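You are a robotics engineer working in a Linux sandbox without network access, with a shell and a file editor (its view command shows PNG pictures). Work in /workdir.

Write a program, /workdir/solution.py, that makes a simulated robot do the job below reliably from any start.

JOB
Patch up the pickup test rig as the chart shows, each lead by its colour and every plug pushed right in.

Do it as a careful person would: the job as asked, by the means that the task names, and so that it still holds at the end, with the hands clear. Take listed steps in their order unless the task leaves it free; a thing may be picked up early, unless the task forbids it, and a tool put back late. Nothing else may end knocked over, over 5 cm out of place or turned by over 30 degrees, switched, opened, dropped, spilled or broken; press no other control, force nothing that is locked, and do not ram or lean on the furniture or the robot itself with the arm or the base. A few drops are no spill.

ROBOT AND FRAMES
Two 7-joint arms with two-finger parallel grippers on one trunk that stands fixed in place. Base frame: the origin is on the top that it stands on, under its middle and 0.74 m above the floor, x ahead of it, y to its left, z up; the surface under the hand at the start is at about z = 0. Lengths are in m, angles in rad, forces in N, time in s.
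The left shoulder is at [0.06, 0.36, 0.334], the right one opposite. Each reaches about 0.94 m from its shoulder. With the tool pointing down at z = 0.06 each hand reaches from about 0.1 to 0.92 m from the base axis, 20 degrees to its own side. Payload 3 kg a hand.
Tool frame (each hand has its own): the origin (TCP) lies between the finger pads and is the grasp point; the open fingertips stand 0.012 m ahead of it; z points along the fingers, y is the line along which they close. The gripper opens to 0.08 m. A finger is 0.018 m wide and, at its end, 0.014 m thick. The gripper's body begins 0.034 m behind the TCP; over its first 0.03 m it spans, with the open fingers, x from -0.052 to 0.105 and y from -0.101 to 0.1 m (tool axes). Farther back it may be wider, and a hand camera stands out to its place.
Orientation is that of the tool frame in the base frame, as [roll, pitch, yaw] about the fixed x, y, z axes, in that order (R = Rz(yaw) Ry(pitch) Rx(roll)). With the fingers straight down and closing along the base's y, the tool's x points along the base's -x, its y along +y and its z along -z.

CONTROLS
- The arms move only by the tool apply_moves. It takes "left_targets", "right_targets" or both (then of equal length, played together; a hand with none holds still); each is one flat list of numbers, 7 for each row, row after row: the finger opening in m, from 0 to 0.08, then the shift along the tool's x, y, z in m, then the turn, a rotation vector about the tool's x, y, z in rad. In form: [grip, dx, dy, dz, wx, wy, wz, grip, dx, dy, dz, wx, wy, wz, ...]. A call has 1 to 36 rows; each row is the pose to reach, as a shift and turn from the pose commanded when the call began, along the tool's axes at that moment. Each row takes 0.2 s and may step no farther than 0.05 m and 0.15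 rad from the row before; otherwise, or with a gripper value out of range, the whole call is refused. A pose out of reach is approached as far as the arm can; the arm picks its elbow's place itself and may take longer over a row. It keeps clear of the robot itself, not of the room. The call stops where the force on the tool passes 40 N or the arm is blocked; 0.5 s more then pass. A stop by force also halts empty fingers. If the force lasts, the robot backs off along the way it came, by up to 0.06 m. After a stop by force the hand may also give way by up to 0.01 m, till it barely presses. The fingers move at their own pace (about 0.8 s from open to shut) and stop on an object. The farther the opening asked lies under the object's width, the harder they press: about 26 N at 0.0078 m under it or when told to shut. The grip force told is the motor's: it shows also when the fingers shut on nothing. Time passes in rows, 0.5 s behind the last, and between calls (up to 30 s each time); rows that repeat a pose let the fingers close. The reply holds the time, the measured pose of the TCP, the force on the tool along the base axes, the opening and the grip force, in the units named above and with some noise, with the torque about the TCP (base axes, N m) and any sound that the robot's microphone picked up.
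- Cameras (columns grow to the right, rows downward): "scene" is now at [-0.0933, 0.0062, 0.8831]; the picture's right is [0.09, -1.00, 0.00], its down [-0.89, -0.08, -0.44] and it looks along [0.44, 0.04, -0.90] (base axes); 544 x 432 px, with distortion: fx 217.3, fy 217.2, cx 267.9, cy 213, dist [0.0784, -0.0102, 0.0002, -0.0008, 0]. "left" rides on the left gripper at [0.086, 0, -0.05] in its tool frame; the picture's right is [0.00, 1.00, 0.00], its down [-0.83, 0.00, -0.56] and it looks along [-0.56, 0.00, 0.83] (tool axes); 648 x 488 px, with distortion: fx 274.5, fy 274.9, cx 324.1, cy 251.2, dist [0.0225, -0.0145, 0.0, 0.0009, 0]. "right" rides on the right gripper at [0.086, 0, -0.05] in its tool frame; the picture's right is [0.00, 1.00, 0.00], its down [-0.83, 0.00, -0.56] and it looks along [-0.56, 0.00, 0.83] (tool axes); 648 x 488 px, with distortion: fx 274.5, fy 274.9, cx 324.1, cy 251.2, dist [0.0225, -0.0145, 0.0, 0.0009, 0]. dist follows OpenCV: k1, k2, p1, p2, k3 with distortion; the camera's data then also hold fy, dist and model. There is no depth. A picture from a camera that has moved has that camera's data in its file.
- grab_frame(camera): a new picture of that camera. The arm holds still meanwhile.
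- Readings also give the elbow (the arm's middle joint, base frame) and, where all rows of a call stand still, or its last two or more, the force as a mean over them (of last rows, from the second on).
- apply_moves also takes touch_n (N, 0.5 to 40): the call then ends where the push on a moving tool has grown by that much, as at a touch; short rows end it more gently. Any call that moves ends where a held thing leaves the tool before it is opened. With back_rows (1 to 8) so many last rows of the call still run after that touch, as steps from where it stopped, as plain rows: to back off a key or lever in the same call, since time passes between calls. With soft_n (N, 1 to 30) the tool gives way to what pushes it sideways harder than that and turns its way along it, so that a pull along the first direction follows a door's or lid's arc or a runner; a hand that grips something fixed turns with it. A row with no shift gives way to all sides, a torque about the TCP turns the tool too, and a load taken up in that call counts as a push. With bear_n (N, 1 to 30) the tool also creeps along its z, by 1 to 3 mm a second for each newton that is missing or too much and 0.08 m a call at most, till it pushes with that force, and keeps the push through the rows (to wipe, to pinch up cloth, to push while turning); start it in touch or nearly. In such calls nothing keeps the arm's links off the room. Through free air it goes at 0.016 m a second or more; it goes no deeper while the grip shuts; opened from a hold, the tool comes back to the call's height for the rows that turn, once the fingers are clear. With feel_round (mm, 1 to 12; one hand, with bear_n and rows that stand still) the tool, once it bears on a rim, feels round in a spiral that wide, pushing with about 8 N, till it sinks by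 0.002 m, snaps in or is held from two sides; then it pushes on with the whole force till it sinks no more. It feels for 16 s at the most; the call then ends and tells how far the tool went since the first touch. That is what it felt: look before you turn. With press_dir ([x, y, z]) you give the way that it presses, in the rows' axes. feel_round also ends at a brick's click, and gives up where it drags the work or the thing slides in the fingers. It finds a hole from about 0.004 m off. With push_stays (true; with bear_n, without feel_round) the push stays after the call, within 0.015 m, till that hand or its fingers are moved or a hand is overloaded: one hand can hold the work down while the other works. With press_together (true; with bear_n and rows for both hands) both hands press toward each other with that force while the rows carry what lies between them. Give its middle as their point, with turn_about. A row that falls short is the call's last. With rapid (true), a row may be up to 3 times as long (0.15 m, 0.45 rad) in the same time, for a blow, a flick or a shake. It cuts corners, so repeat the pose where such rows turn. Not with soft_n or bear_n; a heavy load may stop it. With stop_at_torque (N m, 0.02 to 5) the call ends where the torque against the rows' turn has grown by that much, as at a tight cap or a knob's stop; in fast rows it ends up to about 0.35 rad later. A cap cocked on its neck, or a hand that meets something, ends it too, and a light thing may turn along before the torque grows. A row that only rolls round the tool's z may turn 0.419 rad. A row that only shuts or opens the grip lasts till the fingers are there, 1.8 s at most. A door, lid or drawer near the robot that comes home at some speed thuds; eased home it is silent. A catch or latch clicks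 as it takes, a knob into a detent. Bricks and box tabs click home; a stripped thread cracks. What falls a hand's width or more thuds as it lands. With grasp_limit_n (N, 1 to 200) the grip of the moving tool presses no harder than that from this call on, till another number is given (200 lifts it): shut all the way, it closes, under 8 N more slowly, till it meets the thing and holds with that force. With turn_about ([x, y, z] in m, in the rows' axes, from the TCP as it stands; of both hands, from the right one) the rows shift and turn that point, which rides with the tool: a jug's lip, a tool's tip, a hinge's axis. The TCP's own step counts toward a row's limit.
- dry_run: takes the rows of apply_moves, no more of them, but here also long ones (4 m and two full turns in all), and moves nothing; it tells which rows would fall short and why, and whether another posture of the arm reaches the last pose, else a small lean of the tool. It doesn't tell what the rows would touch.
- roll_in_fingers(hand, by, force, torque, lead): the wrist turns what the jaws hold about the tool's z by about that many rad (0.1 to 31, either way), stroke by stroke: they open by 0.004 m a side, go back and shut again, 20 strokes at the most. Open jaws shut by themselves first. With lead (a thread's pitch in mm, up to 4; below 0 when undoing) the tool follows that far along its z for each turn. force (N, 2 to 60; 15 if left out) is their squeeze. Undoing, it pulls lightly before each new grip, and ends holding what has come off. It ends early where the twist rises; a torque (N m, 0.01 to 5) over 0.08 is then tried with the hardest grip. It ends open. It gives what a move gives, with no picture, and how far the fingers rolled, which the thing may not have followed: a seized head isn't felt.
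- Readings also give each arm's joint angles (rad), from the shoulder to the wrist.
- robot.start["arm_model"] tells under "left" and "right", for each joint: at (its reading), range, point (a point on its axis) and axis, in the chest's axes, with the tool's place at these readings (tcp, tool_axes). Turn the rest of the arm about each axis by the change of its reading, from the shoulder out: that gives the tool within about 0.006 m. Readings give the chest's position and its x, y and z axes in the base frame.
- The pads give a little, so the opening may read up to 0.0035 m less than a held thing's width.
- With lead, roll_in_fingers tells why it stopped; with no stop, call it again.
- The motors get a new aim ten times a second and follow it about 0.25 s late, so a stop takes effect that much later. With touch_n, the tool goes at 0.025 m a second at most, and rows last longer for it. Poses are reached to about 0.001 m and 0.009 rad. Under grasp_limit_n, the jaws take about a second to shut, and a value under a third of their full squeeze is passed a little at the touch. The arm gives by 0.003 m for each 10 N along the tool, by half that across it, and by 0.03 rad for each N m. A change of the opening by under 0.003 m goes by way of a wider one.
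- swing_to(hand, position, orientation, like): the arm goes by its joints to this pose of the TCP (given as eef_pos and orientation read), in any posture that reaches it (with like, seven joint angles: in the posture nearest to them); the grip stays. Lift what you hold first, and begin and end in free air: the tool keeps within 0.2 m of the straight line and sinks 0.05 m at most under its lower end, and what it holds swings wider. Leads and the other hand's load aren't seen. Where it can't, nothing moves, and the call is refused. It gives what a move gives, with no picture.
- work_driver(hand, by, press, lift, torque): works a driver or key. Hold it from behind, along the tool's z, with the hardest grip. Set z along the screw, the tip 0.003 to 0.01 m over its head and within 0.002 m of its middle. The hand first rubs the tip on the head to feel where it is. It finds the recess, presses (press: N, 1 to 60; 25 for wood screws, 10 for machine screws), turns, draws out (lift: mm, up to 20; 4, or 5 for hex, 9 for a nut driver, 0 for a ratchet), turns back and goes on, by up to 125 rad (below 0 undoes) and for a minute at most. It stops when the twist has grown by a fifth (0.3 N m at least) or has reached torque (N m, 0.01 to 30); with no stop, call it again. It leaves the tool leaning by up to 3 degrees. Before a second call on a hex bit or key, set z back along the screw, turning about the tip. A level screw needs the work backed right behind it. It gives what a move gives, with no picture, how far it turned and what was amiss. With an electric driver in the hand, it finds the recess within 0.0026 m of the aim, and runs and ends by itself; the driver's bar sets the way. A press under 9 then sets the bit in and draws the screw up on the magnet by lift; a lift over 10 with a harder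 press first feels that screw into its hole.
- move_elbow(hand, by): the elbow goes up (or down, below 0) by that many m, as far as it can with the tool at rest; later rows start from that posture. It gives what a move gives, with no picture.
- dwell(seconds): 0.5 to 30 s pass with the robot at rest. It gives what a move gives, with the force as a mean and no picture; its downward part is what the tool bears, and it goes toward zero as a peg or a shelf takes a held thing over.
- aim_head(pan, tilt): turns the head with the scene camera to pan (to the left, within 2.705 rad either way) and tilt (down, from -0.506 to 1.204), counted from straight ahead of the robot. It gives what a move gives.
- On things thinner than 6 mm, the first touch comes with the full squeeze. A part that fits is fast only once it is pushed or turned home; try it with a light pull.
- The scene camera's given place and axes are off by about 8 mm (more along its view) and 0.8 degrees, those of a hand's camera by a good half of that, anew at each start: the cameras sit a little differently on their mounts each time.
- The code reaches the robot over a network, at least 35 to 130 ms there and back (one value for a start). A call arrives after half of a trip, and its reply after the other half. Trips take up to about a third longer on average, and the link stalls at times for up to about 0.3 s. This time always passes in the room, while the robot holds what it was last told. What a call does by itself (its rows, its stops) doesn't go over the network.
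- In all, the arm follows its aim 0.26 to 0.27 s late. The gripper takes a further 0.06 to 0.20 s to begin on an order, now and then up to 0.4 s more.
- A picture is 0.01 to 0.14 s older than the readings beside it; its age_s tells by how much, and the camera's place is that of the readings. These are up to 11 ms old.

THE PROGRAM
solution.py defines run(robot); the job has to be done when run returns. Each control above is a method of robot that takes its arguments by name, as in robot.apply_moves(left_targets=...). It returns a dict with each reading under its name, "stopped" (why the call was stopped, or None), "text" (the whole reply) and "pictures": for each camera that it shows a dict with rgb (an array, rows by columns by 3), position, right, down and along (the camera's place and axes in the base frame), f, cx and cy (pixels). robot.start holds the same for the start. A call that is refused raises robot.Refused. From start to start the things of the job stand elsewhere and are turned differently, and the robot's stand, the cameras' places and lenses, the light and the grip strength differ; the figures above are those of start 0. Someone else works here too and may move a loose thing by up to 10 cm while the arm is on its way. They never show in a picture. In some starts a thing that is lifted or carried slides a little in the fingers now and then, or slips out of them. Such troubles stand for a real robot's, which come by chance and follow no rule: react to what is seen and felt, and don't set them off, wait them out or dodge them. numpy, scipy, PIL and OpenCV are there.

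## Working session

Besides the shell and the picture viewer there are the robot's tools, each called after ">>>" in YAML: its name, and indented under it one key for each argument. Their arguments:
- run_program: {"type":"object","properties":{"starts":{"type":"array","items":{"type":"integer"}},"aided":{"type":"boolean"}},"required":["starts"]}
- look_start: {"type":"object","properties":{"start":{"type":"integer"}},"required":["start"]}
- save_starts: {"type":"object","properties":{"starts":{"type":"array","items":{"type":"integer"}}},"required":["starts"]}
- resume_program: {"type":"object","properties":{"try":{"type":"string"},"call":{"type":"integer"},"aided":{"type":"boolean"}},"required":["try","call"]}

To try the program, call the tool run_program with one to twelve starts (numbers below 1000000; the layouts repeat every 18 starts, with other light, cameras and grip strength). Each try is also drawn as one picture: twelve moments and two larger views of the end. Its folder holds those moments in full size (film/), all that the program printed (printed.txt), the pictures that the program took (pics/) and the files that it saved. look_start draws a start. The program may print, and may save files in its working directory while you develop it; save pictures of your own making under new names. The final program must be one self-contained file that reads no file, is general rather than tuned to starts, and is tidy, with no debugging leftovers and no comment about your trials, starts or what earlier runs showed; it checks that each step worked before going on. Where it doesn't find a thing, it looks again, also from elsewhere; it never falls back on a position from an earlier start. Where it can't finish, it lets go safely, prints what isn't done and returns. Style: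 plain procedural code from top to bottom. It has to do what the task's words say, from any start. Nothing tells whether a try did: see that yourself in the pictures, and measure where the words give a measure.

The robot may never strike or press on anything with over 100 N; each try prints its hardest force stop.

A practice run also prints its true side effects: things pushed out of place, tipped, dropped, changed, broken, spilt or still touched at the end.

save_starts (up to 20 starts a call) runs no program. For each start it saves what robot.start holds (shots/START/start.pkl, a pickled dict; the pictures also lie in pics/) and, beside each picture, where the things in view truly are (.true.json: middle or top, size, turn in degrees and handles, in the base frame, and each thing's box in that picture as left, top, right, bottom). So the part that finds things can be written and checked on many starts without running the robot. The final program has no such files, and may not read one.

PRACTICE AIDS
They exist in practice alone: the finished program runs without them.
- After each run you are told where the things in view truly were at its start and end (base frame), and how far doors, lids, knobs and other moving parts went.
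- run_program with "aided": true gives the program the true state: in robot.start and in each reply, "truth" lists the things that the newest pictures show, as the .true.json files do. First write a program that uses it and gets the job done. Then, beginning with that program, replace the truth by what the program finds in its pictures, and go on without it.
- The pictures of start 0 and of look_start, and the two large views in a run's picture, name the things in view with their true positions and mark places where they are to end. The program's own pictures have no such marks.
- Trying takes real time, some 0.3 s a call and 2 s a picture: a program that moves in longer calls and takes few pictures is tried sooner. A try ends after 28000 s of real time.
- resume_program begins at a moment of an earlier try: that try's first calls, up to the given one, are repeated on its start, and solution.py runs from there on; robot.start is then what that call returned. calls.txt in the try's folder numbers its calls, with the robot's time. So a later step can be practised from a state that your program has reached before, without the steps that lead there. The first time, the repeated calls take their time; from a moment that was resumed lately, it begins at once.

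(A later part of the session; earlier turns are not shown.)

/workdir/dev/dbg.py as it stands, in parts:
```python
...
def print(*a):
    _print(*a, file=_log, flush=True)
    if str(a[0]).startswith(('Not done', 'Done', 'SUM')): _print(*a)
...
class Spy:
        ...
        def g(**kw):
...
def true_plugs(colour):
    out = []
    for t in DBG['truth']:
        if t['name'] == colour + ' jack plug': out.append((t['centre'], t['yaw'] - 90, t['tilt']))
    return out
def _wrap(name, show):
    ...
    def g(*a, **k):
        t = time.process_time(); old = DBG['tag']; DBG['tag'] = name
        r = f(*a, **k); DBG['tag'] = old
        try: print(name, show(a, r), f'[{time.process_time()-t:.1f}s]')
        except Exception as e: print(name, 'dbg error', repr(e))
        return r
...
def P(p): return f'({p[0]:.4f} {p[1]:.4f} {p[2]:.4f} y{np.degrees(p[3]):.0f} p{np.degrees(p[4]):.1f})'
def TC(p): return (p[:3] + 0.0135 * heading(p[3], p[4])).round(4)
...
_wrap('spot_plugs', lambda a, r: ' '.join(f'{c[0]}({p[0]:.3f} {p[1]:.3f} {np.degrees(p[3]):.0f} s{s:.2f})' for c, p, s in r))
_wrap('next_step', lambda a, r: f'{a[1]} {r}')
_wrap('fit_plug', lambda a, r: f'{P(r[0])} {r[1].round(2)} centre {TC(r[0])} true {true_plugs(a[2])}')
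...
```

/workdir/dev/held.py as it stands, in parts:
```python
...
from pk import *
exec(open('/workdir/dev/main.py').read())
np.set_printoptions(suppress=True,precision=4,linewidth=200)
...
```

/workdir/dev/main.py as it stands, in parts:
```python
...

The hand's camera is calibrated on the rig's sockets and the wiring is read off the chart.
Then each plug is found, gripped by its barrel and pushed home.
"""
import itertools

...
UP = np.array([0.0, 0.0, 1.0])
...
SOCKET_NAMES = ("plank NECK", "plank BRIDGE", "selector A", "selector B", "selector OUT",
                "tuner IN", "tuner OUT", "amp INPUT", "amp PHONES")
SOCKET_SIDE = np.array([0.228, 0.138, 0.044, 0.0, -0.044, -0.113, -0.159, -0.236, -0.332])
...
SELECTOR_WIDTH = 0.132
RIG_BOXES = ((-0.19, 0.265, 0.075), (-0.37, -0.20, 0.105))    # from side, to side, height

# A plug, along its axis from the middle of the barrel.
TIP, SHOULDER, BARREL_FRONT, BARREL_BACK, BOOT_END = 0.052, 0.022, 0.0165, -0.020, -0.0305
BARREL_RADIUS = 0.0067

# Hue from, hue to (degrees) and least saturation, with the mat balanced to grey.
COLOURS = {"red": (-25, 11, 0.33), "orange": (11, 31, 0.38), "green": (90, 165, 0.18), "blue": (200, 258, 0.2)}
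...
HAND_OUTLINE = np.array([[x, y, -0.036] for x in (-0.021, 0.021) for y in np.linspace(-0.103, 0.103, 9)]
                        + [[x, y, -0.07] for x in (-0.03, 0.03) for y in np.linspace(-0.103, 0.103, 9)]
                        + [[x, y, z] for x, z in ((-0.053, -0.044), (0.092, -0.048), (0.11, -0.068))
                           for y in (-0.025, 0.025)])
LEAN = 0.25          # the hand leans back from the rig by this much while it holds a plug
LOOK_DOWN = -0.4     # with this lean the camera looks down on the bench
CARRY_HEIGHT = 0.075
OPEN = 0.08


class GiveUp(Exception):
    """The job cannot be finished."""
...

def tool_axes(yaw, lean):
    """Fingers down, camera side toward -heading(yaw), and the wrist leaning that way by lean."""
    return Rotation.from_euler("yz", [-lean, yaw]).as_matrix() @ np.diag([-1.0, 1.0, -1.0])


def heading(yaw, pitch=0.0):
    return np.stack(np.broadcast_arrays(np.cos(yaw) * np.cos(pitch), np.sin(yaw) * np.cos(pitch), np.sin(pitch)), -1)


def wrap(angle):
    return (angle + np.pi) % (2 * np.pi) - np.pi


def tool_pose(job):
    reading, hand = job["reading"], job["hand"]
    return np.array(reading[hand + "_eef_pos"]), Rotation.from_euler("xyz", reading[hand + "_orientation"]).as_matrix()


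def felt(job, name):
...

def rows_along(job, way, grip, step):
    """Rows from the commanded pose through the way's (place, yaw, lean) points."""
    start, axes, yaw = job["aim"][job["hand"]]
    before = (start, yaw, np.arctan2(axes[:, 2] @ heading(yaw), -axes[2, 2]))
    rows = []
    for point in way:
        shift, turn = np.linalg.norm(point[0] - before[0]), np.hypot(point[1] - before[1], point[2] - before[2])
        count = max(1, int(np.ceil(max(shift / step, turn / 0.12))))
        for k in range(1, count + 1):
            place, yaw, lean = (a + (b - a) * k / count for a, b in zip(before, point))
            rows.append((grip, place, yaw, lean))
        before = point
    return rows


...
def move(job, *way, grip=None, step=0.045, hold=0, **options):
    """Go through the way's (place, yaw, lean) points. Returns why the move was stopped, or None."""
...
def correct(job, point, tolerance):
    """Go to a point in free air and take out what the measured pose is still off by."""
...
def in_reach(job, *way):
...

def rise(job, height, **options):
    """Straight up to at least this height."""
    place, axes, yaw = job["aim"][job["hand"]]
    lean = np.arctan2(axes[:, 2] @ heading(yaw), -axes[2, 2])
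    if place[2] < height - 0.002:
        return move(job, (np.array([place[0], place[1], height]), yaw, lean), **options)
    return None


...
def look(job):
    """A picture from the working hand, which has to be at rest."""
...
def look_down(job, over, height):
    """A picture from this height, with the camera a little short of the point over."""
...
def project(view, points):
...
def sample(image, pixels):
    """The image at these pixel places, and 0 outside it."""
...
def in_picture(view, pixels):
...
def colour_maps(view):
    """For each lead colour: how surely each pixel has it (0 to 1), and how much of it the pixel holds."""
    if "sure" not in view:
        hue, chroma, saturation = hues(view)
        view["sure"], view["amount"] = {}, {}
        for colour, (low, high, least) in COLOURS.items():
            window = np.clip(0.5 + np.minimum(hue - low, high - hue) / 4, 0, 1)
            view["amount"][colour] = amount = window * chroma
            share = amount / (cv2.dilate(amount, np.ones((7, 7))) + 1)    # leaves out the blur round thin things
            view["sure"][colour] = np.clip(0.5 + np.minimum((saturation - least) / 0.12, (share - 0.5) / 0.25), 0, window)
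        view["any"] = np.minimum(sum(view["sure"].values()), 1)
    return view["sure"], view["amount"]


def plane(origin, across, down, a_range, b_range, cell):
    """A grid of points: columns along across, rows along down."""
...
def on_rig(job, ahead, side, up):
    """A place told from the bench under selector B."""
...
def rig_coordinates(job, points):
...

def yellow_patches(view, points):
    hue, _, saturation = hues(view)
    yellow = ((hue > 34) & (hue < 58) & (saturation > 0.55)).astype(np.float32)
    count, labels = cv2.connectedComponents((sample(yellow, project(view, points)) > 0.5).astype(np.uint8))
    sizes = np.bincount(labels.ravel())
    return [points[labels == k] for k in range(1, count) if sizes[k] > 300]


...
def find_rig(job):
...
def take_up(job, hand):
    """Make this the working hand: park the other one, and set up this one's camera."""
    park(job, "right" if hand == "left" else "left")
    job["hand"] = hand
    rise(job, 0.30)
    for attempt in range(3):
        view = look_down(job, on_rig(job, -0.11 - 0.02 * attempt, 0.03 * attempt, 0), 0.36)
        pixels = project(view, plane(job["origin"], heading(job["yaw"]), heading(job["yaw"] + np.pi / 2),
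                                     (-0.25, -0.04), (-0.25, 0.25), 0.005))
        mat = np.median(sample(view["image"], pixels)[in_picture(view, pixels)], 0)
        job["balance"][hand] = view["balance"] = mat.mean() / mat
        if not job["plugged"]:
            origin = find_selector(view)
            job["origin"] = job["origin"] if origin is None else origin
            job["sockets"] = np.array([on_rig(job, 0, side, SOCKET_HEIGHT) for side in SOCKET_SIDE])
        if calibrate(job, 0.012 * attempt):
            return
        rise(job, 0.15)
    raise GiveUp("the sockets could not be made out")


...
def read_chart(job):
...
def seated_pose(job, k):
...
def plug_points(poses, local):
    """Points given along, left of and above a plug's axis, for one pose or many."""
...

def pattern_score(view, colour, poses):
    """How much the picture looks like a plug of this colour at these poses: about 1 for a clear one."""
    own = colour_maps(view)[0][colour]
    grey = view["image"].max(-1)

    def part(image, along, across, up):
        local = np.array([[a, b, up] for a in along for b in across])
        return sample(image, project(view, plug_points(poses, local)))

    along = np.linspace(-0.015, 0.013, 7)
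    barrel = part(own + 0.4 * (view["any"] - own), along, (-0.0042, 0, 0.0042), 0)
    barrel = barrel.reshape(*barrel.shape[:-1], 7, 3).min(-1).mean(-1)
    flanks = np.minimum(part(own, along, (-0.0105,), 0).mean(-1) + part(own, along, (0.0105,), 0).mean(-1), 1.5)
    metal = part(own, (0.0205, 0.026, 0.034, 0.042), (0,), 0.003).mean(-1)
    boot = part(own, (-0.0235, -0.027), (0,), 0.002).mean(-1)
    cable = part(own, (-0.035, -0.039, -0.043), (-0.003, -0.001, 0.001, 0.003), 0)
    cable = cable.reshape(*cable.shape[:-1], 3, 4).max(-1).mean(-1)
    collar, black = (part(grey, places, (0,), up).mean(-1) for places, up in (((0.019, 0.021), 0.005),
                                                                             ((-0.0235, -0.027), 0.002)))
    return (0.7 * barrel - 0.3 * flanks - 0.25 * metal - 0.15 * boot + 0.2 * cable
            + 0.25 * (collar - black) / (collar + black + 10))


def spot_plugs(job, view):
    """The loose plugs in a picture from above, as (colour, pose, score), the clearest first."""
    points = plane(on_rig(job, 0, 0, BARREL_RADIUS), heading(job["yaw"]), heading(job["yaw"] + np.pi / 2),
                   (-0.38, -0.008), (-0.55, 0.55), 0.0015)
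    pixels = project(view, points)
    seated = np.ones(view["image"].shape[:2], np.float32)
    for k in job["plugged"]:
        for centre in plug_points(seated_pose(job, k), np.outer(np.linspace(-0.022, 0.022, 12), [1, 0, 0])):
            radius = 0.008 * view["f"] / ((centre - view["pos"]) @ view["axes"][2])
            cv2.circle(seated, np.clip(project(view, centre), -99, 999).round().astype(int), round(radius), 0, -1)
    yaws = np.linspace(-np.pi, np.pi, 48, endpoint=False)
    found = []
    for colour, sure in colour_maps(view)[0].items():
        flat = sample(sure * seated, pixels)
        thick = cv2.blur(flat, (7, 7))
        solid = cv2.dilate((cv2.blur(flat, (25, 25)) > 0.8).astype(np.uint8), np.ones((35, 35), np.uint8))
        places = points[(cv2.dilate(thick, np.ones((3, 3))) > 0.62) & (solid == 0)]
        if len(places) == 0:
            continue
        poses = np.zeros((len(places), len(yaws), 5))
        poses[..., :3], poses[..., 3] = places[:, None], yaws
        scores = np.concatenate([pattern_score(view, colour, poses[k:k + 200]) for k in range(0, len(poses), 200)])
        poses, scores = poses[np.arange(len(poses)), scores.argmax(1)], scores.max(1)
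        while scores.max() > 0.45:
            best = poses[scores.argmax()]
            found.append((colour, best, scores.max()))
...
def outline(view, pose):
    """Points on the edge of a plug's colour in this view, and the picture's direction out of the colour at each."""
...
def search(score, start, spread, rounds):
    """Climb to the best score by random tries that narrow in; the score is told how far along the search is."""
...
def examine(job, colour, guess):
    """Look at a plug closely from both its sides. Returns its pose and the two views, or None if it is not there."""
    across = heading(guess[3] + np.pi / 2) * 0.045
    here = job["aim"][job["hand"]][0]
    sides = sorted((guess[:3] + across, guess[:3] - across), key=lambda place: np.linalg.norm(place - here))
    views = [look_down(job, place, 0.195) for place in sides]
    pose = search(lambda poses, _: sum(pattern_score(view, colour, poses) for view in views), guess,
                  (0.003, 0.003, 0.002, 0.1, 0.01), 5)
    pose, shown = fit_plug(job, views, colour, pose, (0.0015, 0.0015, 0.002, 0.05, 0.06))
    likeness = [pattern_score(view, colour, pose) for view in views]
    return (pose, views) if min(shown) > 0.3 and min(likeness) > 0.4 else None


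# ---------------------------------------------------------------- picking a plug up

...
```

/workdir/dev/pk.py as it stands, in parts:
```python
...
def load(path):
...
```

View /workdir/pics/m0.png

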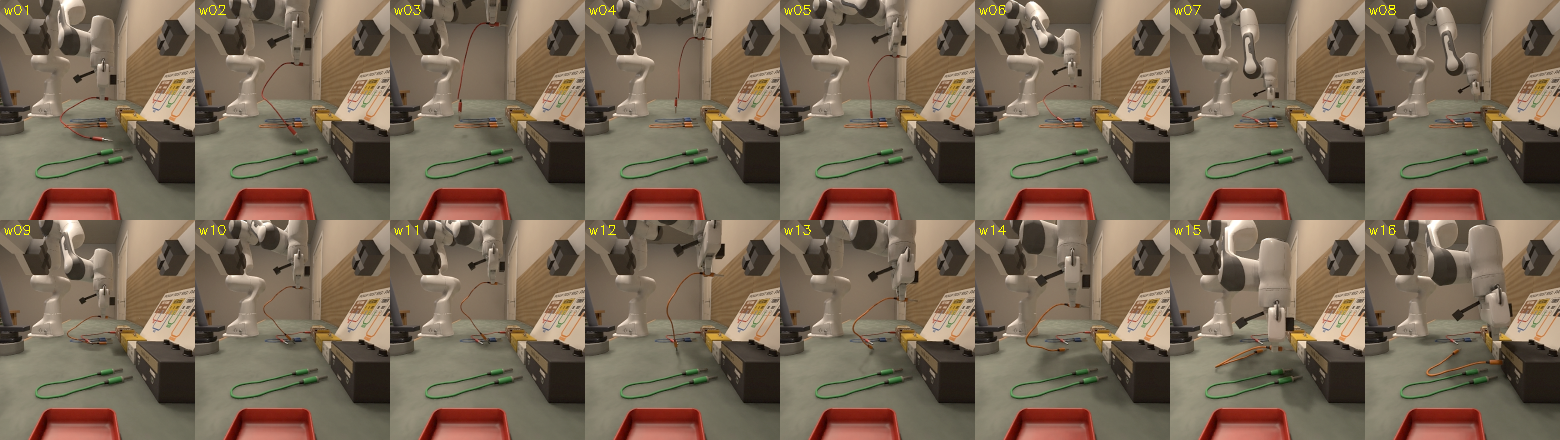

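```bash
cd /workdir && cp dev/main.py dev/main_v1.py && python3 - <<'E'
s=open('dev/main.py').read()
head=s[:s.index('# ---------------------------------------------------------------- picking a plug up')]

def rep(a,b):
    global head
    assert head.count(a)==1,(head.count(a),a)
    head=head.replace(a,b)

rep('''The hand's camera is calibrated on the rig's sockets and the wiring is read off the chart.
Then each plug is found, gripped by its barrel and pushed home.
''','''The hand's camera is calibrated on the rig's sockets and the wiring is read off the chart.
Then, in an order that buries no loose plug under a finished lead, each plug is found, gripped
by its barrel, measured in the fingers and pushed home. At the end every seat is looked at.
''')
rep('''RIG_BOXES = ((-0.19, 0.265, 0.075), (-0.37, -0.20, 0.105))    # from side, to side, height
''','''# What the hand keeps out of: from this far ahead of the sockets, from side, to side, up to this height.
RIG_BOXES = ((-0.003, -0.2, 0.29, 0.06), (0.008, -0.2, 0.29, 0.079),
             (-0.003, -0.385, -0.185, 0.089), (0.028, -0.385, -0.185, 0.11))
''')
rep('''= 0.052, 0.022, 0.0165, -0.020, -0.0305
BARREL_RADIUS = 0.0067
''','''= 0.052, 0.022, 0.017, -0.0178, -0.029
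BARREL_RADIUS = 0.0065
# Its edges as seen from behind: place along it, radius, angle from its top, and whether its
# colour lies inside (1) or outside (-1) of the edge, or the edge is one of the metal (0).
HELD_EDGES = np.array([(along, radius, angle, kind) for along, radius, angles, kind in (
    (BOOT_END, 0.0024, np.linspace(-1.3, 1.3, 9), 1), (BARREL_BACK, 0.004, np.linspace(-1.7, 1.7, 13), -1),
    (BARREL_BACK, 0.0058, (-2.3, -2.0, 2.0, 2.3), 1), (-0.012, BARREL_RADIUS, (-1.6, -1.4, 1.4, 1.6), 1),
    (BARREL_FRONT, 0.0062, np.linspace(-0.9, 0.9, 7), 0),
    (SHOULDER, 0.0064, (-1.2, -1.0, -0.8, -0.6, 0.6, 0.8, 1.0, 1.2), 0),
    (TIP - 0.0022, 0.0032, np.linspace(-1.2, 1.2, 9), 0)) for angle in angles])
''')
rep('''LEAN = 0.25          # the hand leans back from the rig by this much while it holds a plug
LOOK_DOWN = -0.4     # with this lean the camera looks down on the bench
CARRY_HEIGHT = 0.075
''','''LOOK_DOWN = -0.4      # with this lean the camera looks down on the bench
CARRY_HEIGHT = 0.085
HANG_HEIGHT = 0.41    # a lead that is held this high by one plug hangs clear of the others
''')
rep('''def tool_axes(yaw, lean):
    """Fingers down, camera side toward -heading(yaw), and the wrist leaning that way by lean."""
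    return Rotation.from_euler("yz", [-lean, yaw]).as_matrix() @ np.diag([-1.0, 1.0, -1.0])
''','''def hand_axes(yaw, lean):
    """The hand's frame: ahead, left and up, with the camera behind and the wrist leaning back by lean."""
    return Rotation.from_euler("yz", [-lean, yaw]).as_matrix()


def tool_axes(yaw, lean):
    return hand_axes(yaw, lean) * [-1, 1, -1]
''')
rep('''def rows_along(job, way, grip, step):
    """Rows from the commanded pose through the way's (place, yaw, lean) points."""
    start, axes, yaw = job["aim"][job["hand"]]
    before = (start, yaw, np.arctan2(axes[:, 2] @ heading(yaw), -axes[2, 2]))
    rows = []
''','''def aimed(job):
    """The commanded pose as (place, yaw, lean)."""
    place, axes, yaw = job["aim"][job["hand"]]
    return place, yaw, np.arctan2(axes[:, 2] @ heading(yaw), -axes[2, 2])


def rows_along(job, way, grip, step):
    """Rows from the commanded pose through the way's (place, yaw, lean) points."""
    before, rows = aimed(job), []
''')
rep('''    place, axes, yaw = job["aim"][job["hand"]]
    lean = np.arctan2(axes[:, 2] @ heading(yaw), -axes[2, 2])
    if place[2] < height - 0.002:
        return move(job, (np.array([place[0], place[1], height]), yaw, lean), **options)
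    return None
''','''    place, yaw, lean = aimed(job)
    if place[2] < height - 0.002:
        move(job, (np.array([place[0], place[1], height]), yaw, lean))
''')
rep('def rise(job, height, **options):','def rise(job, height):')
rep('''            view["sure"][colour] = np.clip(0.5 + np.minimum((saturation - least) / 0.12, (share - 0.5) / 0.25), 0, window)
''','''            view["tinted"][colour] = np.clip(0.5 + (saturation - least) / 0.12, 0, window)
            view["sure"][colour] = np.clip(0.5 + (share - 0.5) / 0.25, 0, view["tinted"][colour])
''')
rep('''view["sure"], view["amount"] = {}, {}''','''view["sure"], view["amount"], view["tinted"] = {}, {}, {}''')
rep('''def yellow_patches(view, points):''','''def bench(job, aheads, sides, cell, up=0.003):
    """A grid of points on the bench."""
    return plane(on_rig(job, 0, 0, up), heading(job["yaw"]), heading(job["yaw"] + np.pi / 2), aheads, sides, cell)


def yellow_patches(view, points):''')
rep('''        pixels = project(view, plane(job["origin"], heading(job["yaw"]), heading(job["yaw"] + np.pi / 2),
                                     (-0.25, -0.04), (-0.25, 0.25), 0.005))
''','''        pixels = project(view, bench(job, (-0.25, -0.04), (-0.25, 0.25), 0.005))
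''')
rep('''    points = plane(on_rig(job, 0, 0, BARREL_RADIUS), heading(job["yaw"]), heading(job["yaw"] + np.pi / 2),
                   (-0.38, -0.008), (-0.55, 0.55), 0.0015)
''','''    points = bench(job, (-0.38, -0.008), (-0.55, 0.55), 0.0015, BARREL_RADIUS)
''')
rep('''        flat = sample(sure * seated, pixels)
        thick = cv2.blur(flat, (7, 7))
        solid = cv2.dilate((cv2.blur(flat, (25, 25)) > 0.8).astype(np.uint8), np.ones((35, 35), np.uint8))
        places = points[(cv2.dilate(thick, np.ones((3, 3))) > 0.62) & (solid == 0)]
''','''        thick = cv2.blur(sample(sure * seated, pixels), (7, 7))
        solid = cv2.blur(sample(view["tinted"][colour], pixels), (27, 27)) > 0.85    # too broad for a lead
        solid = cv2.dilate(solid.astype(np.uint8), np.ones((45, 45), np.uint8))
        places = points[(cv2.dilate(thick, np.ones((3, 3))) > 0.62) & (solid == 0)]
''')
rep('''    here = job["aim"][job["hand"]][0]
''','''    here = aimed(job)[0]
''')
rep('''    """Look at a plug closely from both its sides. Returns its pose and the two views, or None if it is not there."""
''','''    """Look at a plug closely from both its sides. Returns its pose, None if it is not there, and the two views."""
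''')
rep('''    return (pose, views) if min(shown) > 0.3 and min(likeness) > 0.4 else None
''','''    return pose if np.mean(shown) > 0.35 and max(likeness) > 0.55 and min(likeness) > 0.3 else None, views


def fit_hold(view, colour, guess):
    """Fit a held plug to a picture whose camera is told in the hand's frame. Returns its pose there, or None."""
    along, radius, angle, kind = HELD_EDGES.T
    amount, shade = colour_maps(view)[1][colour], np.sqrt(view["image"] + 4)
    behind = plane(guess[:3], np.eye(3)[0], np.eye(3)[1], (-0.04, 0), (-0.006, 0.006), 0.001)
    level = np.percentile(sample(amount, project(view, behind)), 90) + 5

    def edge_scores(backs, width):
        """The poses here are those of the barrel's back end, which is seen best."""
        inner, outer = (np.c_[along - BARREL_BACK, r * np.sin(angle), r * np.cos(angle)]
                        for r in (radius - width, radius + width))
        inner, outer = project(view, plug_points(backs, inner)), project(view, plug_points(backs, outer))
        coloured = 2 * kind * (sample(amount, inner) - sample(amount, outer)) / level
        metal = np.linalg.norm(sample(shade, inner) - sample(shade, outer), axis=-1) / 2.5
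        return np.tanh(np.where(kind == 0, metal, coloured))

    def score(backs, progress):
        doubt = ((backs[..., 3] / 0.12) ** 2 + 0.3 * (backs[..., 4] - guess[4]) ** 2
                 + 2 * np.abs(backs[..., 0] - expected[0]))
        return edge_scores(backs, 0.0006 - 0.0003 * progress).mean(-1) - doubt

    expected = np.r_[along_plug(guess, BARREL_BACK), guess[3:]]
    grid = expected + [(x, y, z, 0, 0) for x in np.arange(-0.014, 0.015, 0.002) for y in (-0.0007, 0, 0.0007)
                       for z in np.arange(-0.014, 0.014, 0.0005)]
    back = grid[edge_scores(grid, 0.0008)[:, along < 0].mean(-1).argmax()]
    back = search(lambda backs, _: edge_scores(backs, 0.0005)[:, along < 0].mean(-1), back,
                  (0.002, 0.0004, 0.0012, 1e-4, 0.05), 6)
    grid = np.array([(*back[:4], pitch) for pitch in np.arange(-0.7, 0.4, 0.005)])
    scores, fits = score(grid, 0.3), []
    for _ in range(3):
        best = grid[scores.argmax()]
        fits.append(search(score, best, (0.001, 0.0003, 0.0007, 0.008, 0.012), 8))
        scores[np.abs(grid[:, 4] - best[4]) < 0.04] = -1
    back = max(fits, key=lambda fit: score(fit, 1.0))
    shown = edge_scores(back, 0.0005)
    clear = shown[along < 0].mean() > 0.4 and shown[along > 0].mean() > 0.3
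    return np.r_[along_plug(back, -BARREL_BACK), back[3:]] if clear else None
''')
rep('''def pattern_score(view, colour, poses):''','''def along_plug(pose, distance):
    return pose[:3] + distance * heading(pose[3], pose[4])


def pattern_score(view, colour, poses):''')
rep('''(-0.0235, -0.027), (0,), 0.002).mean(-1)''','''(-0.022, -0.0255), (0,), 0.002).mean(-1)''')
rep('''((-0.0235, -0.027), 0.002)))''','''((-0.022, -0.0255), 0.002)))''')

tail='''# ---------------------------------------------------------------- room on the bench

def free_sockets(job, colour):
    return [k for k in job["wires"][colour] if k not in job["plugged"]]


def other_colours(colour):
    return [other for other in COLOURS if other != colour]


def lead_length(job, view, colours, aheads, sides):
    """About how many metres of cable of these colours lie in a part of the bench."""
    pixels = project(view, bench(job, aheads, sides, 0.002))
    return sum(sample(colour_maps(view)[0][colour], pixels).sum() for colour in colours) * 0.002 ** 2 / 0.0045


def plug_distance(points, pose):
    """How far points lie from a plug's outline, seen from above."""
    offset = points[..., :2] - pose[:2]
    along = offset @ heading(pose[3])[:2]
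    across = np.abs(offset @ heading(pose[3] + np.pi / 2)[:2])
    return np.minimum(np.hypot(np.maximum(np.abs(along) - 0.021, 0), np.maximum(across - BARREL_RADIUS, 0)),
                      np.hypot(along - np.clip(along, BOOT_END, TIP), across) - 0.0035)


def seen_in_all(views, images, points):
    """The least value at these points among the views that show them."""
    pixels = [project(view, points) for view in views]
    values = [np.where(in_picture(view, at), sample(image, at), np.inf)
              for view, image, at in zip(views, images, pixels)]
    return np.nan_to_num(np.min(values, 0), posinf=0)


def clutter(job, views, plugs, points):
    """For points on the bench: 1 where a cable lies or hangs, 4 where a plug does, else 0."""
    cables = 0
    for height in (0.003, 0.011, 0.019, 0.027):
        raised = points * [1, 1, 0] + (job["origin"][2] + height) * UP
        cables = np.maximum(cables, seen_in_all(views, [view["any"] for view in views], raised))
    for pose in plugs + [seated_pose(job, k) for k in job["plugged"]]:
        cables = np.where(plug_distance(points, pose) < 0.001, 4, cables)
    return cables


def free_spot(job, view, colour, place):
    """Where, not far from this place, a plug of this colour can lie with room round it for the fingers."""
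    here = rig_coordinates(job, place)

    def cost(spot):
        ahead, side = spot
        taken = lead_length(job, view, other_colours(colour), (ahead - 0.05, ahead + 0.06), (side - 0.04, side + 0.04))
        under = any(abs(side - SOCKET_SIDE[k]) < 0.045 for k in job["plugged"])
        taut = any(abs(side - SOCKET_SIDE[k]) > 0.2 for k in job["wires"][colour] if k in job["plugged"])
        return 40 * taken + 2 * under + 9 * taut + 8 * abs(side - here[1]) + 12 * abs(ahead + 0.11)

    return min(itertools.product((-0.11, -0.14, -0.17), np.arange(-0.3, 0.36, 0.015)), key=cost)


def clear_of_rig(job, place, yaw, lean, opening):
    tips = np.array([[x, y, 0.012] for x in (-0.009, 0.009) for y in (-opening / 2 - 0.014, opening / 2 + 0.014)])
    ahead, side, up = rig_coordinates(job, place + np.r_[HAND_OUTLINE, tips] @ tool_axes(yaw, lean).T).T
    return up[:-4].min() > 0.02 and not any(((ahead > front) & (side > low) & (side < high) & (up < top)).any()
                                            for front, low, high, top in RIG_BOXES)


def troubles_near(job, place, radius):
    return sum(np.linalg.norm(place[:2] - other[:2]) < radius for other in job["troubles"])


# ---------------------------------------------------------------- picking a plug up
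# A hold is a plug's pose in the hand's frame.

def fingertip_drop(lean):
    return 0.012 * np.cos(lean) + 0.009 * abs(np.sin(lean))


def hold_from(pose, place, yaw, lean):
    """The hold that a grip at this pose gives: the fingers centre the plug and turn it square."""
    middle = ((pose[:3] - place) @ heading(pose[3])) * heading(yaw) + (pose[2] - place[2]) * UP
    return np.r_[middle @ hand_axes(yaw, lean), 0.0, pose[4] - lean]


def pin_at(job, hold, k, depth, miss=(0.0, 0.0)):
    """The tool's (place, yaw, lean) with the held plug level and its tip this deep in socket k."""
    yaw, lean = job["yaw"] - hold[3], -hold[4]
    aim = job["sockets"][k] + depth * heading(job["yaw"]) + miss[0] * heading(job["yaw"] + np.pi / 2) + miss[1] * UP
    return aim - hand_axes(yaw, lean) @ along_plug(hold, TIP), yaw, lean


def goes_in(job, hold, k):
    """Whether the hand has room to push a plug home that it holds like this."""
    return -hold[4] < 0.5 and clear_of_rig(job, *pin_at(job, hold, k, TIP - SHOULDER), 0.024)


def plan_grasps(job, pose, views, others, k):
    """Ways to grip a plug's barrel, as (cost, place, yaw, lean, opening), the best first."""
    grasps = []
    for along, skew, (spare, shift) in itertools.product(
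            (-0.004, 0.001, 0.007, -0.009), (0, -0.2, 0.2, -0.4, 0.4, -0.6, 0.6),
            ((0.016, 0), (0.008, 0), (0.012, 0.003), (0.012, -0.003), (0.03, 0))):
        yaw = wrap(pose[3] + skew)
        opening = 2 * BARREL_RADIUS / np.cos(skew) + 0.018 * np.tan(abs(skew)) + spare
        ahead, left = heading(yaw), heading(yaw + np.pi / 2)
        middle = along_plug(pose, along) + shift * left
        swept = plane(middle, ahead, left, (-0.011, 0.011), (-opening / 2 - 0.016, opening / 2 + 0.016), 0.002)
        cost = (clutter(job, views, others, swept[plug_distance(swept, pose) > 0.002]).sum() / 8
                + 60 * abs(along + 0.004) + 2.5 * abs(skew) + 25 * abs(spare - 0.016) + 50 * abs(shift)
                + 2 * troubles_near(job, middle, 0.004))
        for lean, dearer in ((0.12, 0), (0.24, 0.3), (0.03, 0.6), (-0.3, 1)):
            place = middle - 0.0075 * np.tan(lean) * ahead
            place[2] = max(job["origin"][2] + fingertip_drop(lean) + 0.0007, middle[2] + 0.005)
            if clear_of_rig(job, place, yaw, lean, opening):
                fits = goes_in(job, hold_from(pose, place, yaw, lean) + [0, 0, -0.001, 0, 0.03], k)
                grasps.append((cost + dearer + (0 if fits else 3), place, yaw, lean, opening))
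    return sorted(grasps, key=lambda grasp: grasp[0])


def reachable_grasp(job, grasps):
    """The best grasp that the arm can make, with its yaw wound the way the wrist allows, or None."""
    tried = set()
    for cost, place, yaw, lean, opening in grasps:
        if cost < 8 and (yaw, lean) not in tried:
            tried.add((yaw, lean))
            for wound in [yaw] + [yaw - np.sign(yaw) * 2 * np.pi] * int(abs(yaw) > 1.5):
                if in_reach(job, (place + 0.09 * UP, wound, lean), (place, wound, lean)):
                    return place, wound, lean, opening
    return None


def reach_down(job, place, yaw, lean, opening):
    """Lower the open fingers to a place, and spread aside what they land on. Returns how far they stay above it."""
    move(job, (place + 0.03 * UP, yaw, lean), step=0.02)
    for last in (False, False, True):
        move(job, (place, yaw, lean), step=0.005, touch_n=5)
        reached = aimed(job)[0]
        if reached[2] - place[2] < 0.002 or last:
            return reached[2] - place[2]
        move(job, (reached, yaw, lean), grip=min(opening + 0.024, OPEN))
        move(job, (reached + 0.008 * UP, yaw, lean))
        move(job, (reached + 0.008 * UP, yaw, lean), grip=opening)


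def holding(job):
    return felt(job, "finger_gap") > 0.008


def pick(job, colour, pose, grasp):
    """Grip a plug, if it still lies there. Returns the hold, or None."""
    place, yaw, lean, opening = grasp
    rise(job, 0.11)
    if move(job, (place + 0.09 * UP, yaw, lean), (place + 0.05 * UP, yaw, lean), grip=opening, hold=1):
        return None
    view = look(job)
    again = search(lambda poses, _: pattern_score(view, colour, poses), pose, (0.003, 0.003, 1e-5, 0.06, 1e-5), 5)
    if pattern_score(view, colour, again) < 0.4 or np.linalg.norm(again[:2] - pose[:2]) > 0.004:
        return None
    if reach_down(job, *grasp) > 0.0055:
        return None
    move(job, aimed(job), grip=0.0)
    if not 0.0095 < felt(job, "finger_gap") < 0.0138:
        return None
    return hold_from(pose, tool_pose(job)[0], yaw, lean)


def let_go(job):
    """Open the fingers a little and draw them up and away."""
    place, yaw, lean = aimed(job)
    if job["grip"][job["hand"]] < 0.02:
        move(job, (place, yaw, lean), grip=0.024)
    move(job, (place + 0.03 * hand_axes(yaw, lean)[:, 2], yaw, lean), step=0.03)
    rise(job, 0.12)


def set_down(job, spot, yaw, lean):
    """Lay what the hand holds on the bench at a spot (ahead, side) and let go."""
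    if felt(job, "finger_gap") > 0.0015:
        over = on_rig(job, *spot, 0.045)
        rise(job, 0.045)
        move(job, (over, yaw, lean), step=0.02)
        move(job, (over + (fingertip_drop(lean) - 0.043) * UP, yaw, lean), step=0.005, touch_n=4)
    let_go(job)


def tug(job, views, colour, pose, others, survey_view):
    """Pinch a lead's cable and draw its plug out to a free spot. Without a pose, the plug is one that is hidden."""
    points = bench(job, (-0.33, -0.03), (-0.5, 0.5), 0.003).reshape(-1, 3)
    own = [colour_maps(view)[0][colour] for view in views]
    points = points[seen_in_all(views, own, points) > 0.6]
    if pose is None:
        known = [seated_pose(job, k) for k in job["wires"][colour] if k in job["plugged"]] + others
        costs = -8 * np.min([np.linalg.norm(points - other[:3], axis=1) for other in known] or [0 * points[:, 0]], 0)
    else:
        costs = 25 * np.linalg.norm(points - along_plug(pose, BOOT_END - 0.02), axis=1)
    pinches = []
    for yaw in job["yaw"] + np.linspace(-np.pi / 2, np.pi / 2, 18, endpoint=False):
        line = np.outer(np.linspace(-0.012, 0.012, 7), heading(yaw))
        pads = np.concatenate([line + side * heading(yaw + np.pi / 2)
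                               for side in (-0.024, -0.02, -0.016, -0.012, -0.008, 0.008, 0.012, 0.016, 0.02, 0.024)])
        along = seen_in_all(views, own, points[:, None] + line).mean(-1)
        beside = clutter(job, views, others + [pose] * (pose is not None), points[:, None] + pads).mean(-1)
        pinches += [(cost + 3 * troubles_near(job, point, 0.015), point, yaw)
                    for cost, point in zip((costs + 20 * beside - 4 * along)[along > 0.6], points[along > 0.6])]
    pinches = [(point * [1, 1, 0] + (job["origin"][2] + fingertip_drop(0) + 0.0002) * UP, yaw)
               for _, point, yaw in sorted(pinches, key=lambda pinch: pinch[0])]
    pinches = (pinch for pinch in pinches if clear_of_rig(job, *pinch, 0.0, 0.018))
    for place, yaw in itertools.islice(pinches, 0, 60, 4):
        if pose is None:
            ahead, side, _ = rig_coordinates(job, place)
            spot, turn = (max(ahead - 0.1, -0.22), side if ahead > -0.14 else side - 0.1 * np.sign(side)), 0.0
        else:
            ahead, side = free_spot(job, survey_view, colour, pose[:3])
            turn = np.clip(wrap(job["yaw"] - pose[3]), -1.5, 1.5)
            offset = hand_axes(turn - job["yaw"], 0) @ (place - pose[:3])
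            spot = (max(ahead + offset[0], -0.22), side + offset[1])
        for yaw in sorted((yaw, yaw - np.pi, yaw + np.pi), key=lambda way: abs(way + turn / 2))[:2]:
            if in_reach(job, (place + 0.09 * UP, yaw, 0.0), (place, yaw, 0.0), (on_rig(job, *spot, 0.03), yaw + turn, 0.0)):
                job["troubles"].append(place)
                move(job, (place + 0.1 * UP, yaw, 0.0), grip=0.018)
                if reach_down(job, place, yaw, 0.0, 0.018) < 0.002:
                    move(job, aimed(job), grip=0.0)
                    set_down(job, spot, yaw + turn, 0.0)
                else:
                    let_go(job)
                return


# ---------------------------------------------------------------- plugging in

def before_socket(job, hold, k):
    """The pose from which the held plug is measured: tipped forward, with the mat behind it."""
    return on_rig(job, -0.12, SOCKET_SIDE[k], CARRY_HEIGHT), job["yaw"], -hold[4] - 0.55


def carry(job, hold, k, landing):
    """Bring the held plug before its socket. With a landing, the lead is lifted over the others, and its
    hanging plug is laid down at that side. Returns whether the plug is still held."""
    place, yaw, lean = aimed(job)
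    ahead, side, _ = rig_coordinates(job, place)
    square = job["yaw"]
    move(job, (on_rig(job, ahead, side, 0.055), yaw, lean),
         (on_rig(job, min(ahead, -0.1), side, CARRY_HEIGHT), yaw, min(lean, 0.1)), step=0.02)
    if landing is not None and holding(job):
        move(job, (on_rig(job, -0.11, side, HANG_HEIGHT), square, 0.0),
             (on_rig(job, -0.1, landing, HANG_HEIGHT), square, 0.0), step=0.025)
        for ahead, up, step in ((-0.02, HANG_HEIGHT - 0.015, 0.012), (-0.02, HANG_HEIGHT - 0.07, 0.015), (-0.13, 0.21, 0.02)):
            if holding(job):
                move(job, (on_rig(job, ahead, landing, up), square, 0.0), step=step)
    if holding(job):
        move(job, (before_socket(job, hold, k)[0], square, 0.0), step=0.025)
    return holding(job)


def measure_hold(job, colour, hold, k):
    """See how the plug lies in the fingers now. Returns the hold, or None if it is not clear or the plug is gone."""
    move(job, before_socket(job, hold, k), step=0.025, hold=2)
    if not holding(job):
        return None
    view = look(job)
    place, axes = tool_pose(job)
    frame = axes * [-1, 1, -1]
    return fit_hold(dict(view, pos=(view["pos"] - place) @ frame, axes=view["axes"] @ frame), colour, hold)


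def tip_depth(job, hold, k):
    place, axes = tool_pose(job)
    return (place + axes * [-1, 1, -1] @ along_plug(hold, TIP) - job["sockets"][k]) @ heading(job["yaw"])


def press_home(job, hold, k):
    """Push a plug whose pin is in its socket till it snaps. Returns whether it did."""
    for limit in (20, 24, 28):
        place, yaw, lean = aimed(job)
        rest = TIP - SHOULDER + 0.011 - tip_depth(job, hold, k)
        stopped = move(job, (place + rest * heading(job["yaw"]), yaw, lean), step=0.004, touch_n=limit)
        if "snap" in job["reading"].get("heard", ""):
            return True
        if not stopped or not holding(job):
            break
    return False


def enter(job, colour, hold, k):
    """Feel the pin into socket k. Returns the hold as last seen and whether the pin is in."""
    for miss in ((0, 0), (0, 0), (0, 0.002), (0, -0.002), (0.002, 0), (-0.002, 0)):
        seen = measure_hold(job, colour, hold, k)
        if seen is None or not goes_in(job, seen, k):
            return hold if seen is None else seen, False
        hold = seen
        move(job, pin_at(job, hold, k, -0.04, (0, 0.025)), pin_at(job, hold, k, -0.012, miss), step=0.02)
        if correct(job, pin_at(job, hold, k, -0.005, miss), 0.0008) is None and holding(job):
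            move(job, pin_at(job, hold, k, 0.013, miss), step=0.004, touch_n=8)
            if tip_depth(job, hold, k) > 0.007 and felt(job, "contact_force") @ heading(job["yaw"]) > -9:
                return hold, holding(job)
        move(job, pin_at(job, hold, k, -0.02, miss), step=0.02)
    return hold, False


def seat_gap(job, view, k):
    """How far the plug in socket k stands out, or None if none is seen in it."""
    colour, home = job["plugged"][k], seated_pose(job, k)
    gaps = np.arange(-0.004, 0.028, 0.00025)
    poses = home - np.outer(gaps, np.r_[heading(job["yaw"]), 0, 0])
    likeness = pattern_score(view, colour, poses)
    local, normal = outline(view, home)
    pixels, amount = project(view, plug_points(poses, local)), view["amount"][colour]
    steps = (sample(amount, pixels - 1.5 * normal) - sample(amount, pixels + 1.5 * normal)).mean(-1)
    best = np.argmax(steps * (likeness > likeness.max() - 0.15))
    return gaps[best] if likeness.max() > 0.5 else None


def check_seats(job, sockets):
    """Look at these sockets: a plug that stands out is pushed again, and one that is gone counts as loose.
    Returns whether all were right in."""
    view, all_in = None, True
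    for k in sorted(sockets):
        if view is None or abs(rig_coordinates(job, view["pos"])[1] - SOCKET_SIDE[k]) > 0.05:
            view = look_down(job, on_rig(job, -0.04, SOCKET_SIDE[k] - 0.025, 0), 0.205)
        gap = seat_gap(job, view, k)
        if gap is None or gap > 0.002:
            view = look_down(job, on_rig(job, -0.05, SOCKET_SIDE[k] + 0.025, 0), 0.205)
            gap = seat_gap(job, view, k)
        if gap is None:
            del job["plugged"][k]
            all_in = False
        elif gap > 0.002:
            pose = seated_pose(job, k) - gap * np.r_[heading(job["yaw"]), 0, 0]
            hold = pick(job, job["plugged"][k], pose, (along_plug(pose, -0.006) + 0.006 * UP, job["yaw"], 0.24, 0.028))
            if hold is not None:
                press_home(job, hold, k)
            let_go(job)
            view, all_in = None, False
    return all_in


# ---------------------------------------------------------------- the order of work

def survey(job):
    """The loose plugs as (colour, pose, score), and the views taken. Looks from elsewhere while some are missing."""
    views, sighted = [], []
    for ahead, side, height in ((-0.11, 0.02, 0.37), (-0.14, 0.22, 0.33), (-0.14, -0.18, 0.33)):
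        rise(job, 0.12)
        views.append(look_down(job, on_rig(job, ahead, side, 0), height))
        sighted += [(colour, pose, score - 0.1 * troubles_near(job, pose, 0.02))
                    for colour, pose, score in spot_plugs(job, views[-1])]
        plugs = []
        for colour, pose, score in sorted(sighted, key=lambda plug: -plug[2]):
            same = [other for name, other, _ in plugs if name == colour]
            if len(same) < len(free_sockets(job, colour)) and all(plug_distance(pose, other) > 0.003 for other in same):
                plugs.append((colour, pose, score))
        if sum(score > 0.7 for _, _, score in plugs) == 2 * len(job["wires"]) - len(job["plugged"]):
            break
    return plugs, views


def transport_costs(job, view, colour, side, partner, k):
    """Ways to move a whole lead by the plug at this side to socket k, as (cost, landing of its other plug)."""
    goal = SOCKET_SIDE[k]
    toward_mate = np.sign(SOCKET_SIDE[job["wires"][colour]].mean() - goal)
    others = other_colours(colour)
    loose = [other for other in others if free_sockets(job, other)]
    ways = []
    if partner is not None and (partner - side) * toward_mate > 0 and (partner - goal) * toward_mate > 0.05:
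        span = (min(side, partner, goal) - 0.01, max(side, partner, goal) + 0.01)
        ways.append((40 * lead_length(job, view, others, (-0.3, -0.05), span), None))
    for offset in (0.075, 0.1, 0.13, -0.1):
        landing = goal + toward_mate * offset
        span = (min(goal, landing - 0.03), max(goal, landing + 0.03))
        in_the_way = sum(abs(landing - SOCKET_SIDE[j]) < 0.03 for other in loose for j in free_sockets(job, other))
        ways.append((1.5 + 1.5 * (offset < 0) + 8 * abs(abs(offset) - 0.1) + 1.5 * in_the_way
                     + 30 * lead_length(job, view, loose, (-0.28, -0.05), span)
                     + 25 * lead_length(job, view, others, (-0.18, -0.07), (landing - 0.03, landing + 0.03)), landing))
    return ways


def next_step(job, view, plugs):
    """The plug to take next, as (colour, pose, socket, landing): one that is easy to grip and buries no other."""
    steps = []
    for colour, pose, score in plugs:
        side = rig_coordinates(job, pose[:3])[1]
        rest = [(name, other) for name, other, _ in plugs if other is not pose]
        partner = next((rig_coordinates(job, other[:3])[1] for name, other in rest if name == colour), None)
        foreign = np.array([rig_coordinates(job, other[:3])[1] for name, other in rest if name != colour])
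        pads = plane(pose[:3], heading(pose[3]), heading(pose[3] + np.pi / 2), (-0.014, 0.008), (-0.028, 0.028), 0.002)
        crowded = clutter(job, [view], [other for _, other in rest], pads[plug_distance(pads, pose) > 0.005]).mean()
        trouble = 12 * crowded + 5 * max(0.9 - score, 0) + 2 * troubles_near(job, pose, 0.03)
        for k in free_sockets(job, colour):
            cost = trouble + 8 * np.clip(1.5 - np.abs(foreign - SOCKET_SIDE[k]) / 0.03, 0, 1).sum()
            if len(free_sockets(job, colour)) == 2:
                steps += [(cost + more, colour, pose, k, landing)
                          for more, landing in transport_costs(job, view, colour, side, partner, k)]
            else:
                low, high = np.sort(SOCKET_SIDE[job["wires"][colour]])
                steps.append((cost - 1 + 4 * ((foreign > low) & (foreign < high)).sum(), colour, pose, k, None))
    return min(steps, key=lambda step: step[0])[1:]


def patch_one(job):
    """One try at the next plug."""
    plugs, overviews = survey(job)
    plugs = [plug for plug in plugs if plug[2] > 0.35]
    if not plugs:
        colour = next(colour for colour in job["wires"] if free_sockets(job, colour))
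        tug(job, overviews, colour, None, [], overviews[0])
        return
    colour, guess, k, landing = next_step(job, overviews[0], plugs)
    others = [other for _, other, _ in plugs if other is not guess]
    pose, views = examine(job, colour, guess)
    if pose is None:
        job["troubles"].append(guess)
        return
    grasp = reachable_grasp(job, plan_grasps(job, pose, views, others, k))
    if grasp is None:
        tug(job, views, colour, pose, others, overviews[0])
        return
    hold = pick(job, colour, pose, grasp)
    if hold is None:
        job["troubles"].append(grasp[0])
        let_go(job)
        return
    entered = False
    shallow = hold[2] < -0.0095
    if goes_in(job, hold, k) and not (shallow and landing is not None) and carry(job, hold, k, landing):
        hold, entered = enter(job, colour, hold, k)
    if not entered:
        set_down(job, free_spot(job, overviews[0], colour, aimed(job)[0]), job["yaw"], np.clip(-hold[4], -0.3, 0.35))
        return
    snapped = press_home(job, hold, k)
    job["plugged"][k] = colour
    let_go(job)
    if not snapped:
        check_seats(job, [k])


def patch_all(job):
    """Returns whether every plug was seen to be right in."""
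    for _ in range(30):
        if "pop" in job["heard"]:
            job["heard"] = ""
            check_seats(job, job["plugged"])
        if len(job["plugged"]) < 2 * len(job["wires"]):
            patch_one(job)
        elif check_seats(job, job["plugged"]):
            return True
    return False


def run(robot):
    job = {"robot": robot, "reading": robot.start, "hand": "left", "aim": {}, "grip": {}, "fix": {}, "balance": {},
           "yaw": 0.0, "plugged": {}, "wires": None, "heard": "", "troubles": []}
    for job["hand"] in ("left", "right"):
        place, axes = tool_pose(job)
        job["aim"][job["hand"]] = (place, axes, np.arctan2(-axes[0, 1], axes[1, 1]))
        job["grip"][job["hand"]] = OPEN
    try:
        find_rig(job)
        take_up(job, "left" if job["origin"][1] > -0.08 else "right")
        read_chart(job)
        if not patch_all(job):
            raise GiveUp("too many tries went wrong")
        print("Done: every plug is right in.")
    except (GiveUp, robot.Refused) as why:
        left = [f"{colour} to {SOCKET_NAMES[k]}" for colour in job["wires"] or () for k in free_sockets(job, colour)]
        print(f"Not done ({why}):", ", ".join(left) or ("the check of the seats" if job["wires"] else "all leads"))
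        if job["grip"][job["hand"]] == 0:
            ahead, side, _ = rig_coordinates(job, aimed(job)[0])
            set_down(job, (min(ahead, -0.11), side), job["yaw"], 0.1)
    rise(job, 0.3)
'''
open('dev/main.py','w').write(head+tail)
d=open('dev/dbg.py').read()
d=d[:d.index("_wrap('next_step'")]+'''_wrap('next_step', lambda a, r: f'{r[0]} {P(r[1])} > {r[2]} landing {r[3]}')
_wrap('fit_plug', lambda a, r: f'{P(r[0])} {r[1].round(2)} centre {TC(r[0])} true {true_plugs(a[2])}')
_wrap('examine', lambda a, r: None if r[0] is None else [round(float(pattern_score(v, a[1], r[0])), 2) for v in r[1]])
_wrap('plan_grasps', lambda a, r: [f'{g[0]:.1f}' for g in r[:1]])
_wrap('reachable_grasp', lambda a, r: r and f'cost {[g[0] for g in a[1] if g[1] is r[0]][0]:.2f} {r[0]} yaw {np.degrees(r[1]):.0f} lean {r[2]} open {r[3]:.3f}')
_wrap('pick', lambda a, r: None if r is None else P(r))
_wrap('measure_hold', lambda a, r: None if r is None else P(r))
_wrap('seat_gap', lambda a, r: f'{a[2]} {r if r is None else round(r * 1000, 2)}')
_wrap('enter', lambda a, r: r[1])
_wrap('survey', lambda a, r: ' '.join(f'{c[0]}({p[0]:.3f} {p[1]:.3f} {np.degrees(p[3]):.0f} s{s:.2f})' for c, p, s in r[0]))
for _n in ('carry', 'press_home', 'tug', 'set_down', 'check_seats', 'free_spot'): _wrap(_n, lambda a, r: r)
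_run = run
def run(robot):
    _run(Spy(robot))
'''
open('dev/dbg.py','w').write(d)
E
cat > dev/t11.py <<'E'
import sys,time; sys.path.insert(0,'/workdir/dev')
from held import *
for run,n in [a.split(':') for a in sys.argv[1:]]:
    v=load(f'/workdir/runs/{run}/v{int(n):03d}.pk'); job=dict(v['job'],troubles=[])
    t=time.time(); pl=spot_plugs(job,v); t1=time.time()
    print(run,n,' '.join(f'{c[0]}({p[0]:.3f} {p[1]:.3f} {np.degrees(p[3]):.0f} s{s:.2f})' for c,p,s in pl))
    r=next_step(job,v,[p for p in pl if p[2]>.6]); print('   ',r,round(t1-t,1),round(time.time()-t1,1))
E
python3 dev/t11.py 007_start0:10 007_start1:10 008_start2:10 008_start3:10 008_start6:10 008_start10:10 008_start15:10 008_start16:10 008_start6:24 007_start0:30
```

```text
007_start0 10 g(0.283 -0.146 -8 s1.05) g(0.289 -0.093 -8 s1.04) o(0.368 0.121 -8 s1.03) r(0.402 -0.102 15 s1.01) o(0.365 0.075 -8 s1.01) r(0.393 -0.057 7 s1.00) b(0.377 0.178 15 s0.97) b(0.369 0.223 15 s0.96) r(0.298 -0.354 157 s0.61) r(0.363 -0.368 0 s0.60) r(0.339 -0.357 15 s0.45)
    ('red', array([ 0.393 , -0.0572,  0.0069,  0.1309,  0.    ]), 0, np.float64(0.328)) 2.1 0.2
007_start1 10 g(0.384 -0.186 22 s1.04) g(0.401 -0.230 22 s1.03) r(0.381 -0.038 -22 s1.01) o(0.386 0.115 7 s1.00) r(0.362 -0.080 -22 s1.00) b(0.387 0.220 7 s0.99) o(0.387 0.069 7 s0.98) b(0.390 0.175 7 s0.97)
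    ('red', array([ 0.3812, -0.0376,  0.007 , -0.3927,  0.    ]), 0, np.float64(0.328)) 2.1 0.3
008_start2 10 g(0.353 -0.176 15 s1.05) g(0.343 -0.131 15 s1.05) o(0.372 0.044 -30 s1.04) r(0.344 -0.073 0 s1.02) r(0.345 -0.028 0 s1.02) o(0.392 0.086 -30 s1.01) b(0.374 0.179 -15 s1.00) b(0.384 0.224 -15 s0.99)
    ('red', array([ 0.3454, -0.0276,  0.0067,  0.    ,  0.    ]), 0, np.float64(0.328)) 1.9 0.3
008_start3 10 g(0.375 -0.144 30 s1.06) g(0.395 -0.186 30 s1.06) o(0.363 0.053 22 s1.03) r(0.375 -0.036 7 s1.02) o(0.348 0.096 22 s1.02) r(0.369 0.011 7 s1.01) b(0.364 0.224 15 s0.98) b(0.375 0.179 15 s0.97) r(0.296 -0.360 157 s0.71) r(0.375 -0.364 105 s0.61) r(0.363 -0.373 0 s0.58)
    ('red', array([0.369 , 0.0108, 0.0064, 0.1309, 0.    ]), 0, np.float64(0.328)) 3.1 0.5
008_start6 10 r(0.275 -0.140 -38 s1.03) g(0.351 -0.288 30 s1.03) g(0.330 -0.248 30 s1.03) b(0.320 0.127 0 s1.01) b(0.320 0.174 0 s1.01) r(0.319 -0.078 -22 s1.00) o(0.353 0.025 15 s0.98) o(0.353 -0.033 7 s0.94)
    ('red', array([ 0.3186, -0.0781,  0.0061, -0.3927,  0.    ]), 0, np.float64(0.328)) 2.2 0.3
008_start10 10 o(0.377 0.466 22 s1.02) r(0.400 0.279 7 s1.02) o(0.393 0.424 22 s1.01) g(0.376 0.151 -15 s1.01) g(0.391 0.195 -15 s1.01) r(0.393 0.324 7 s1.00) b(0.386 0.528 0 s1.00) b(0.387 0.573 0 s0.98) r(0.294 -0.018 157 s0.57)
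    ('red', array([0.393 , 0.3239, 0.0069, 0.1309, 0.    ]), 0, np.float64(0.328)) 2.1 0.3
008_start15 10 g(0.385 -0.184 7 s1.02) r(0.360 -0.047 -15 s1.02) r(0.349 -0.082 -15 s1.01) g(0.391 -0.230 7 s1.01) o(0.362 0.080 22 s1.00) b(0.377 0.178 0 s0.99) b(0.375 0.224 0 s0.98) o(0.389 0.037 30 s0.96) r(0.295 -0.361 157 s0.67) r(0.373 -0.364 105 s0.60) r(0.366 -0.376 0 s0.60) r(0.355 -0.364 75 s0.46)
    ('red', array([ 0.3495, -0.0818,  0.0068, -0.2618,  0.    ]), 0, np.float64(0.328)) 3.0 0.4
008_start16 10 r(0.333 -0.139 -22 s1.03) r(0.345 -0.105 -22 s1.02) g(0.291 -0.252 -22 s1.02) b(0.366 0.077 -15 s1.02) o(0.353 0.012 15 s1.01) b(0.377 0.122 -15 s1.01) o(0.365 -0.028 15 s1.01) g(0.308 -0.210 -15 s1.01) r(0.297 -0.457 172 s0.69) r(0.374 -0.465 105 s0.62) r(0.364 -0.474 0 s0.58) r(0.357 -0.463 112 s0.45)
    ('red', array([ 0.3333, -0.1392,  0.0069, -0.3927,  0.    ]), 0, np.float64(0.328)) 2.9 0.4
008_start6 24 g(0.351 -0.288 30 s1.02) b(0.320 0.127 0 s1.01) g(0.332 -0.249 30 s1.01) b(0.320 0.174 0 s1.00) r(0.308 -0.239 15 s0.99) r(0.327 -0.221 7 s0.46)
    ('blue', array([0.3204, 0.1274, 0.0061, 0.    , 0.    ]), 3, None) 2.1 0.2
007_start0 30 o(0.381 -0.083 37 s1.05) r(0.402 -0.107 7 s1.02) b(0.371 0.225 15 s0.96) b(0.377 0.178 15 s0.96) r(0.298 -0.357 157 s0.69) r(0.364 -0.371 0 s0.64) r(0.372 -0.360 112 s0.51)
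    ('blue', array([0.3765, 0.1783, 0.0069, 0.2618, 0.    ]), 3, None) 2.6 0.2
```

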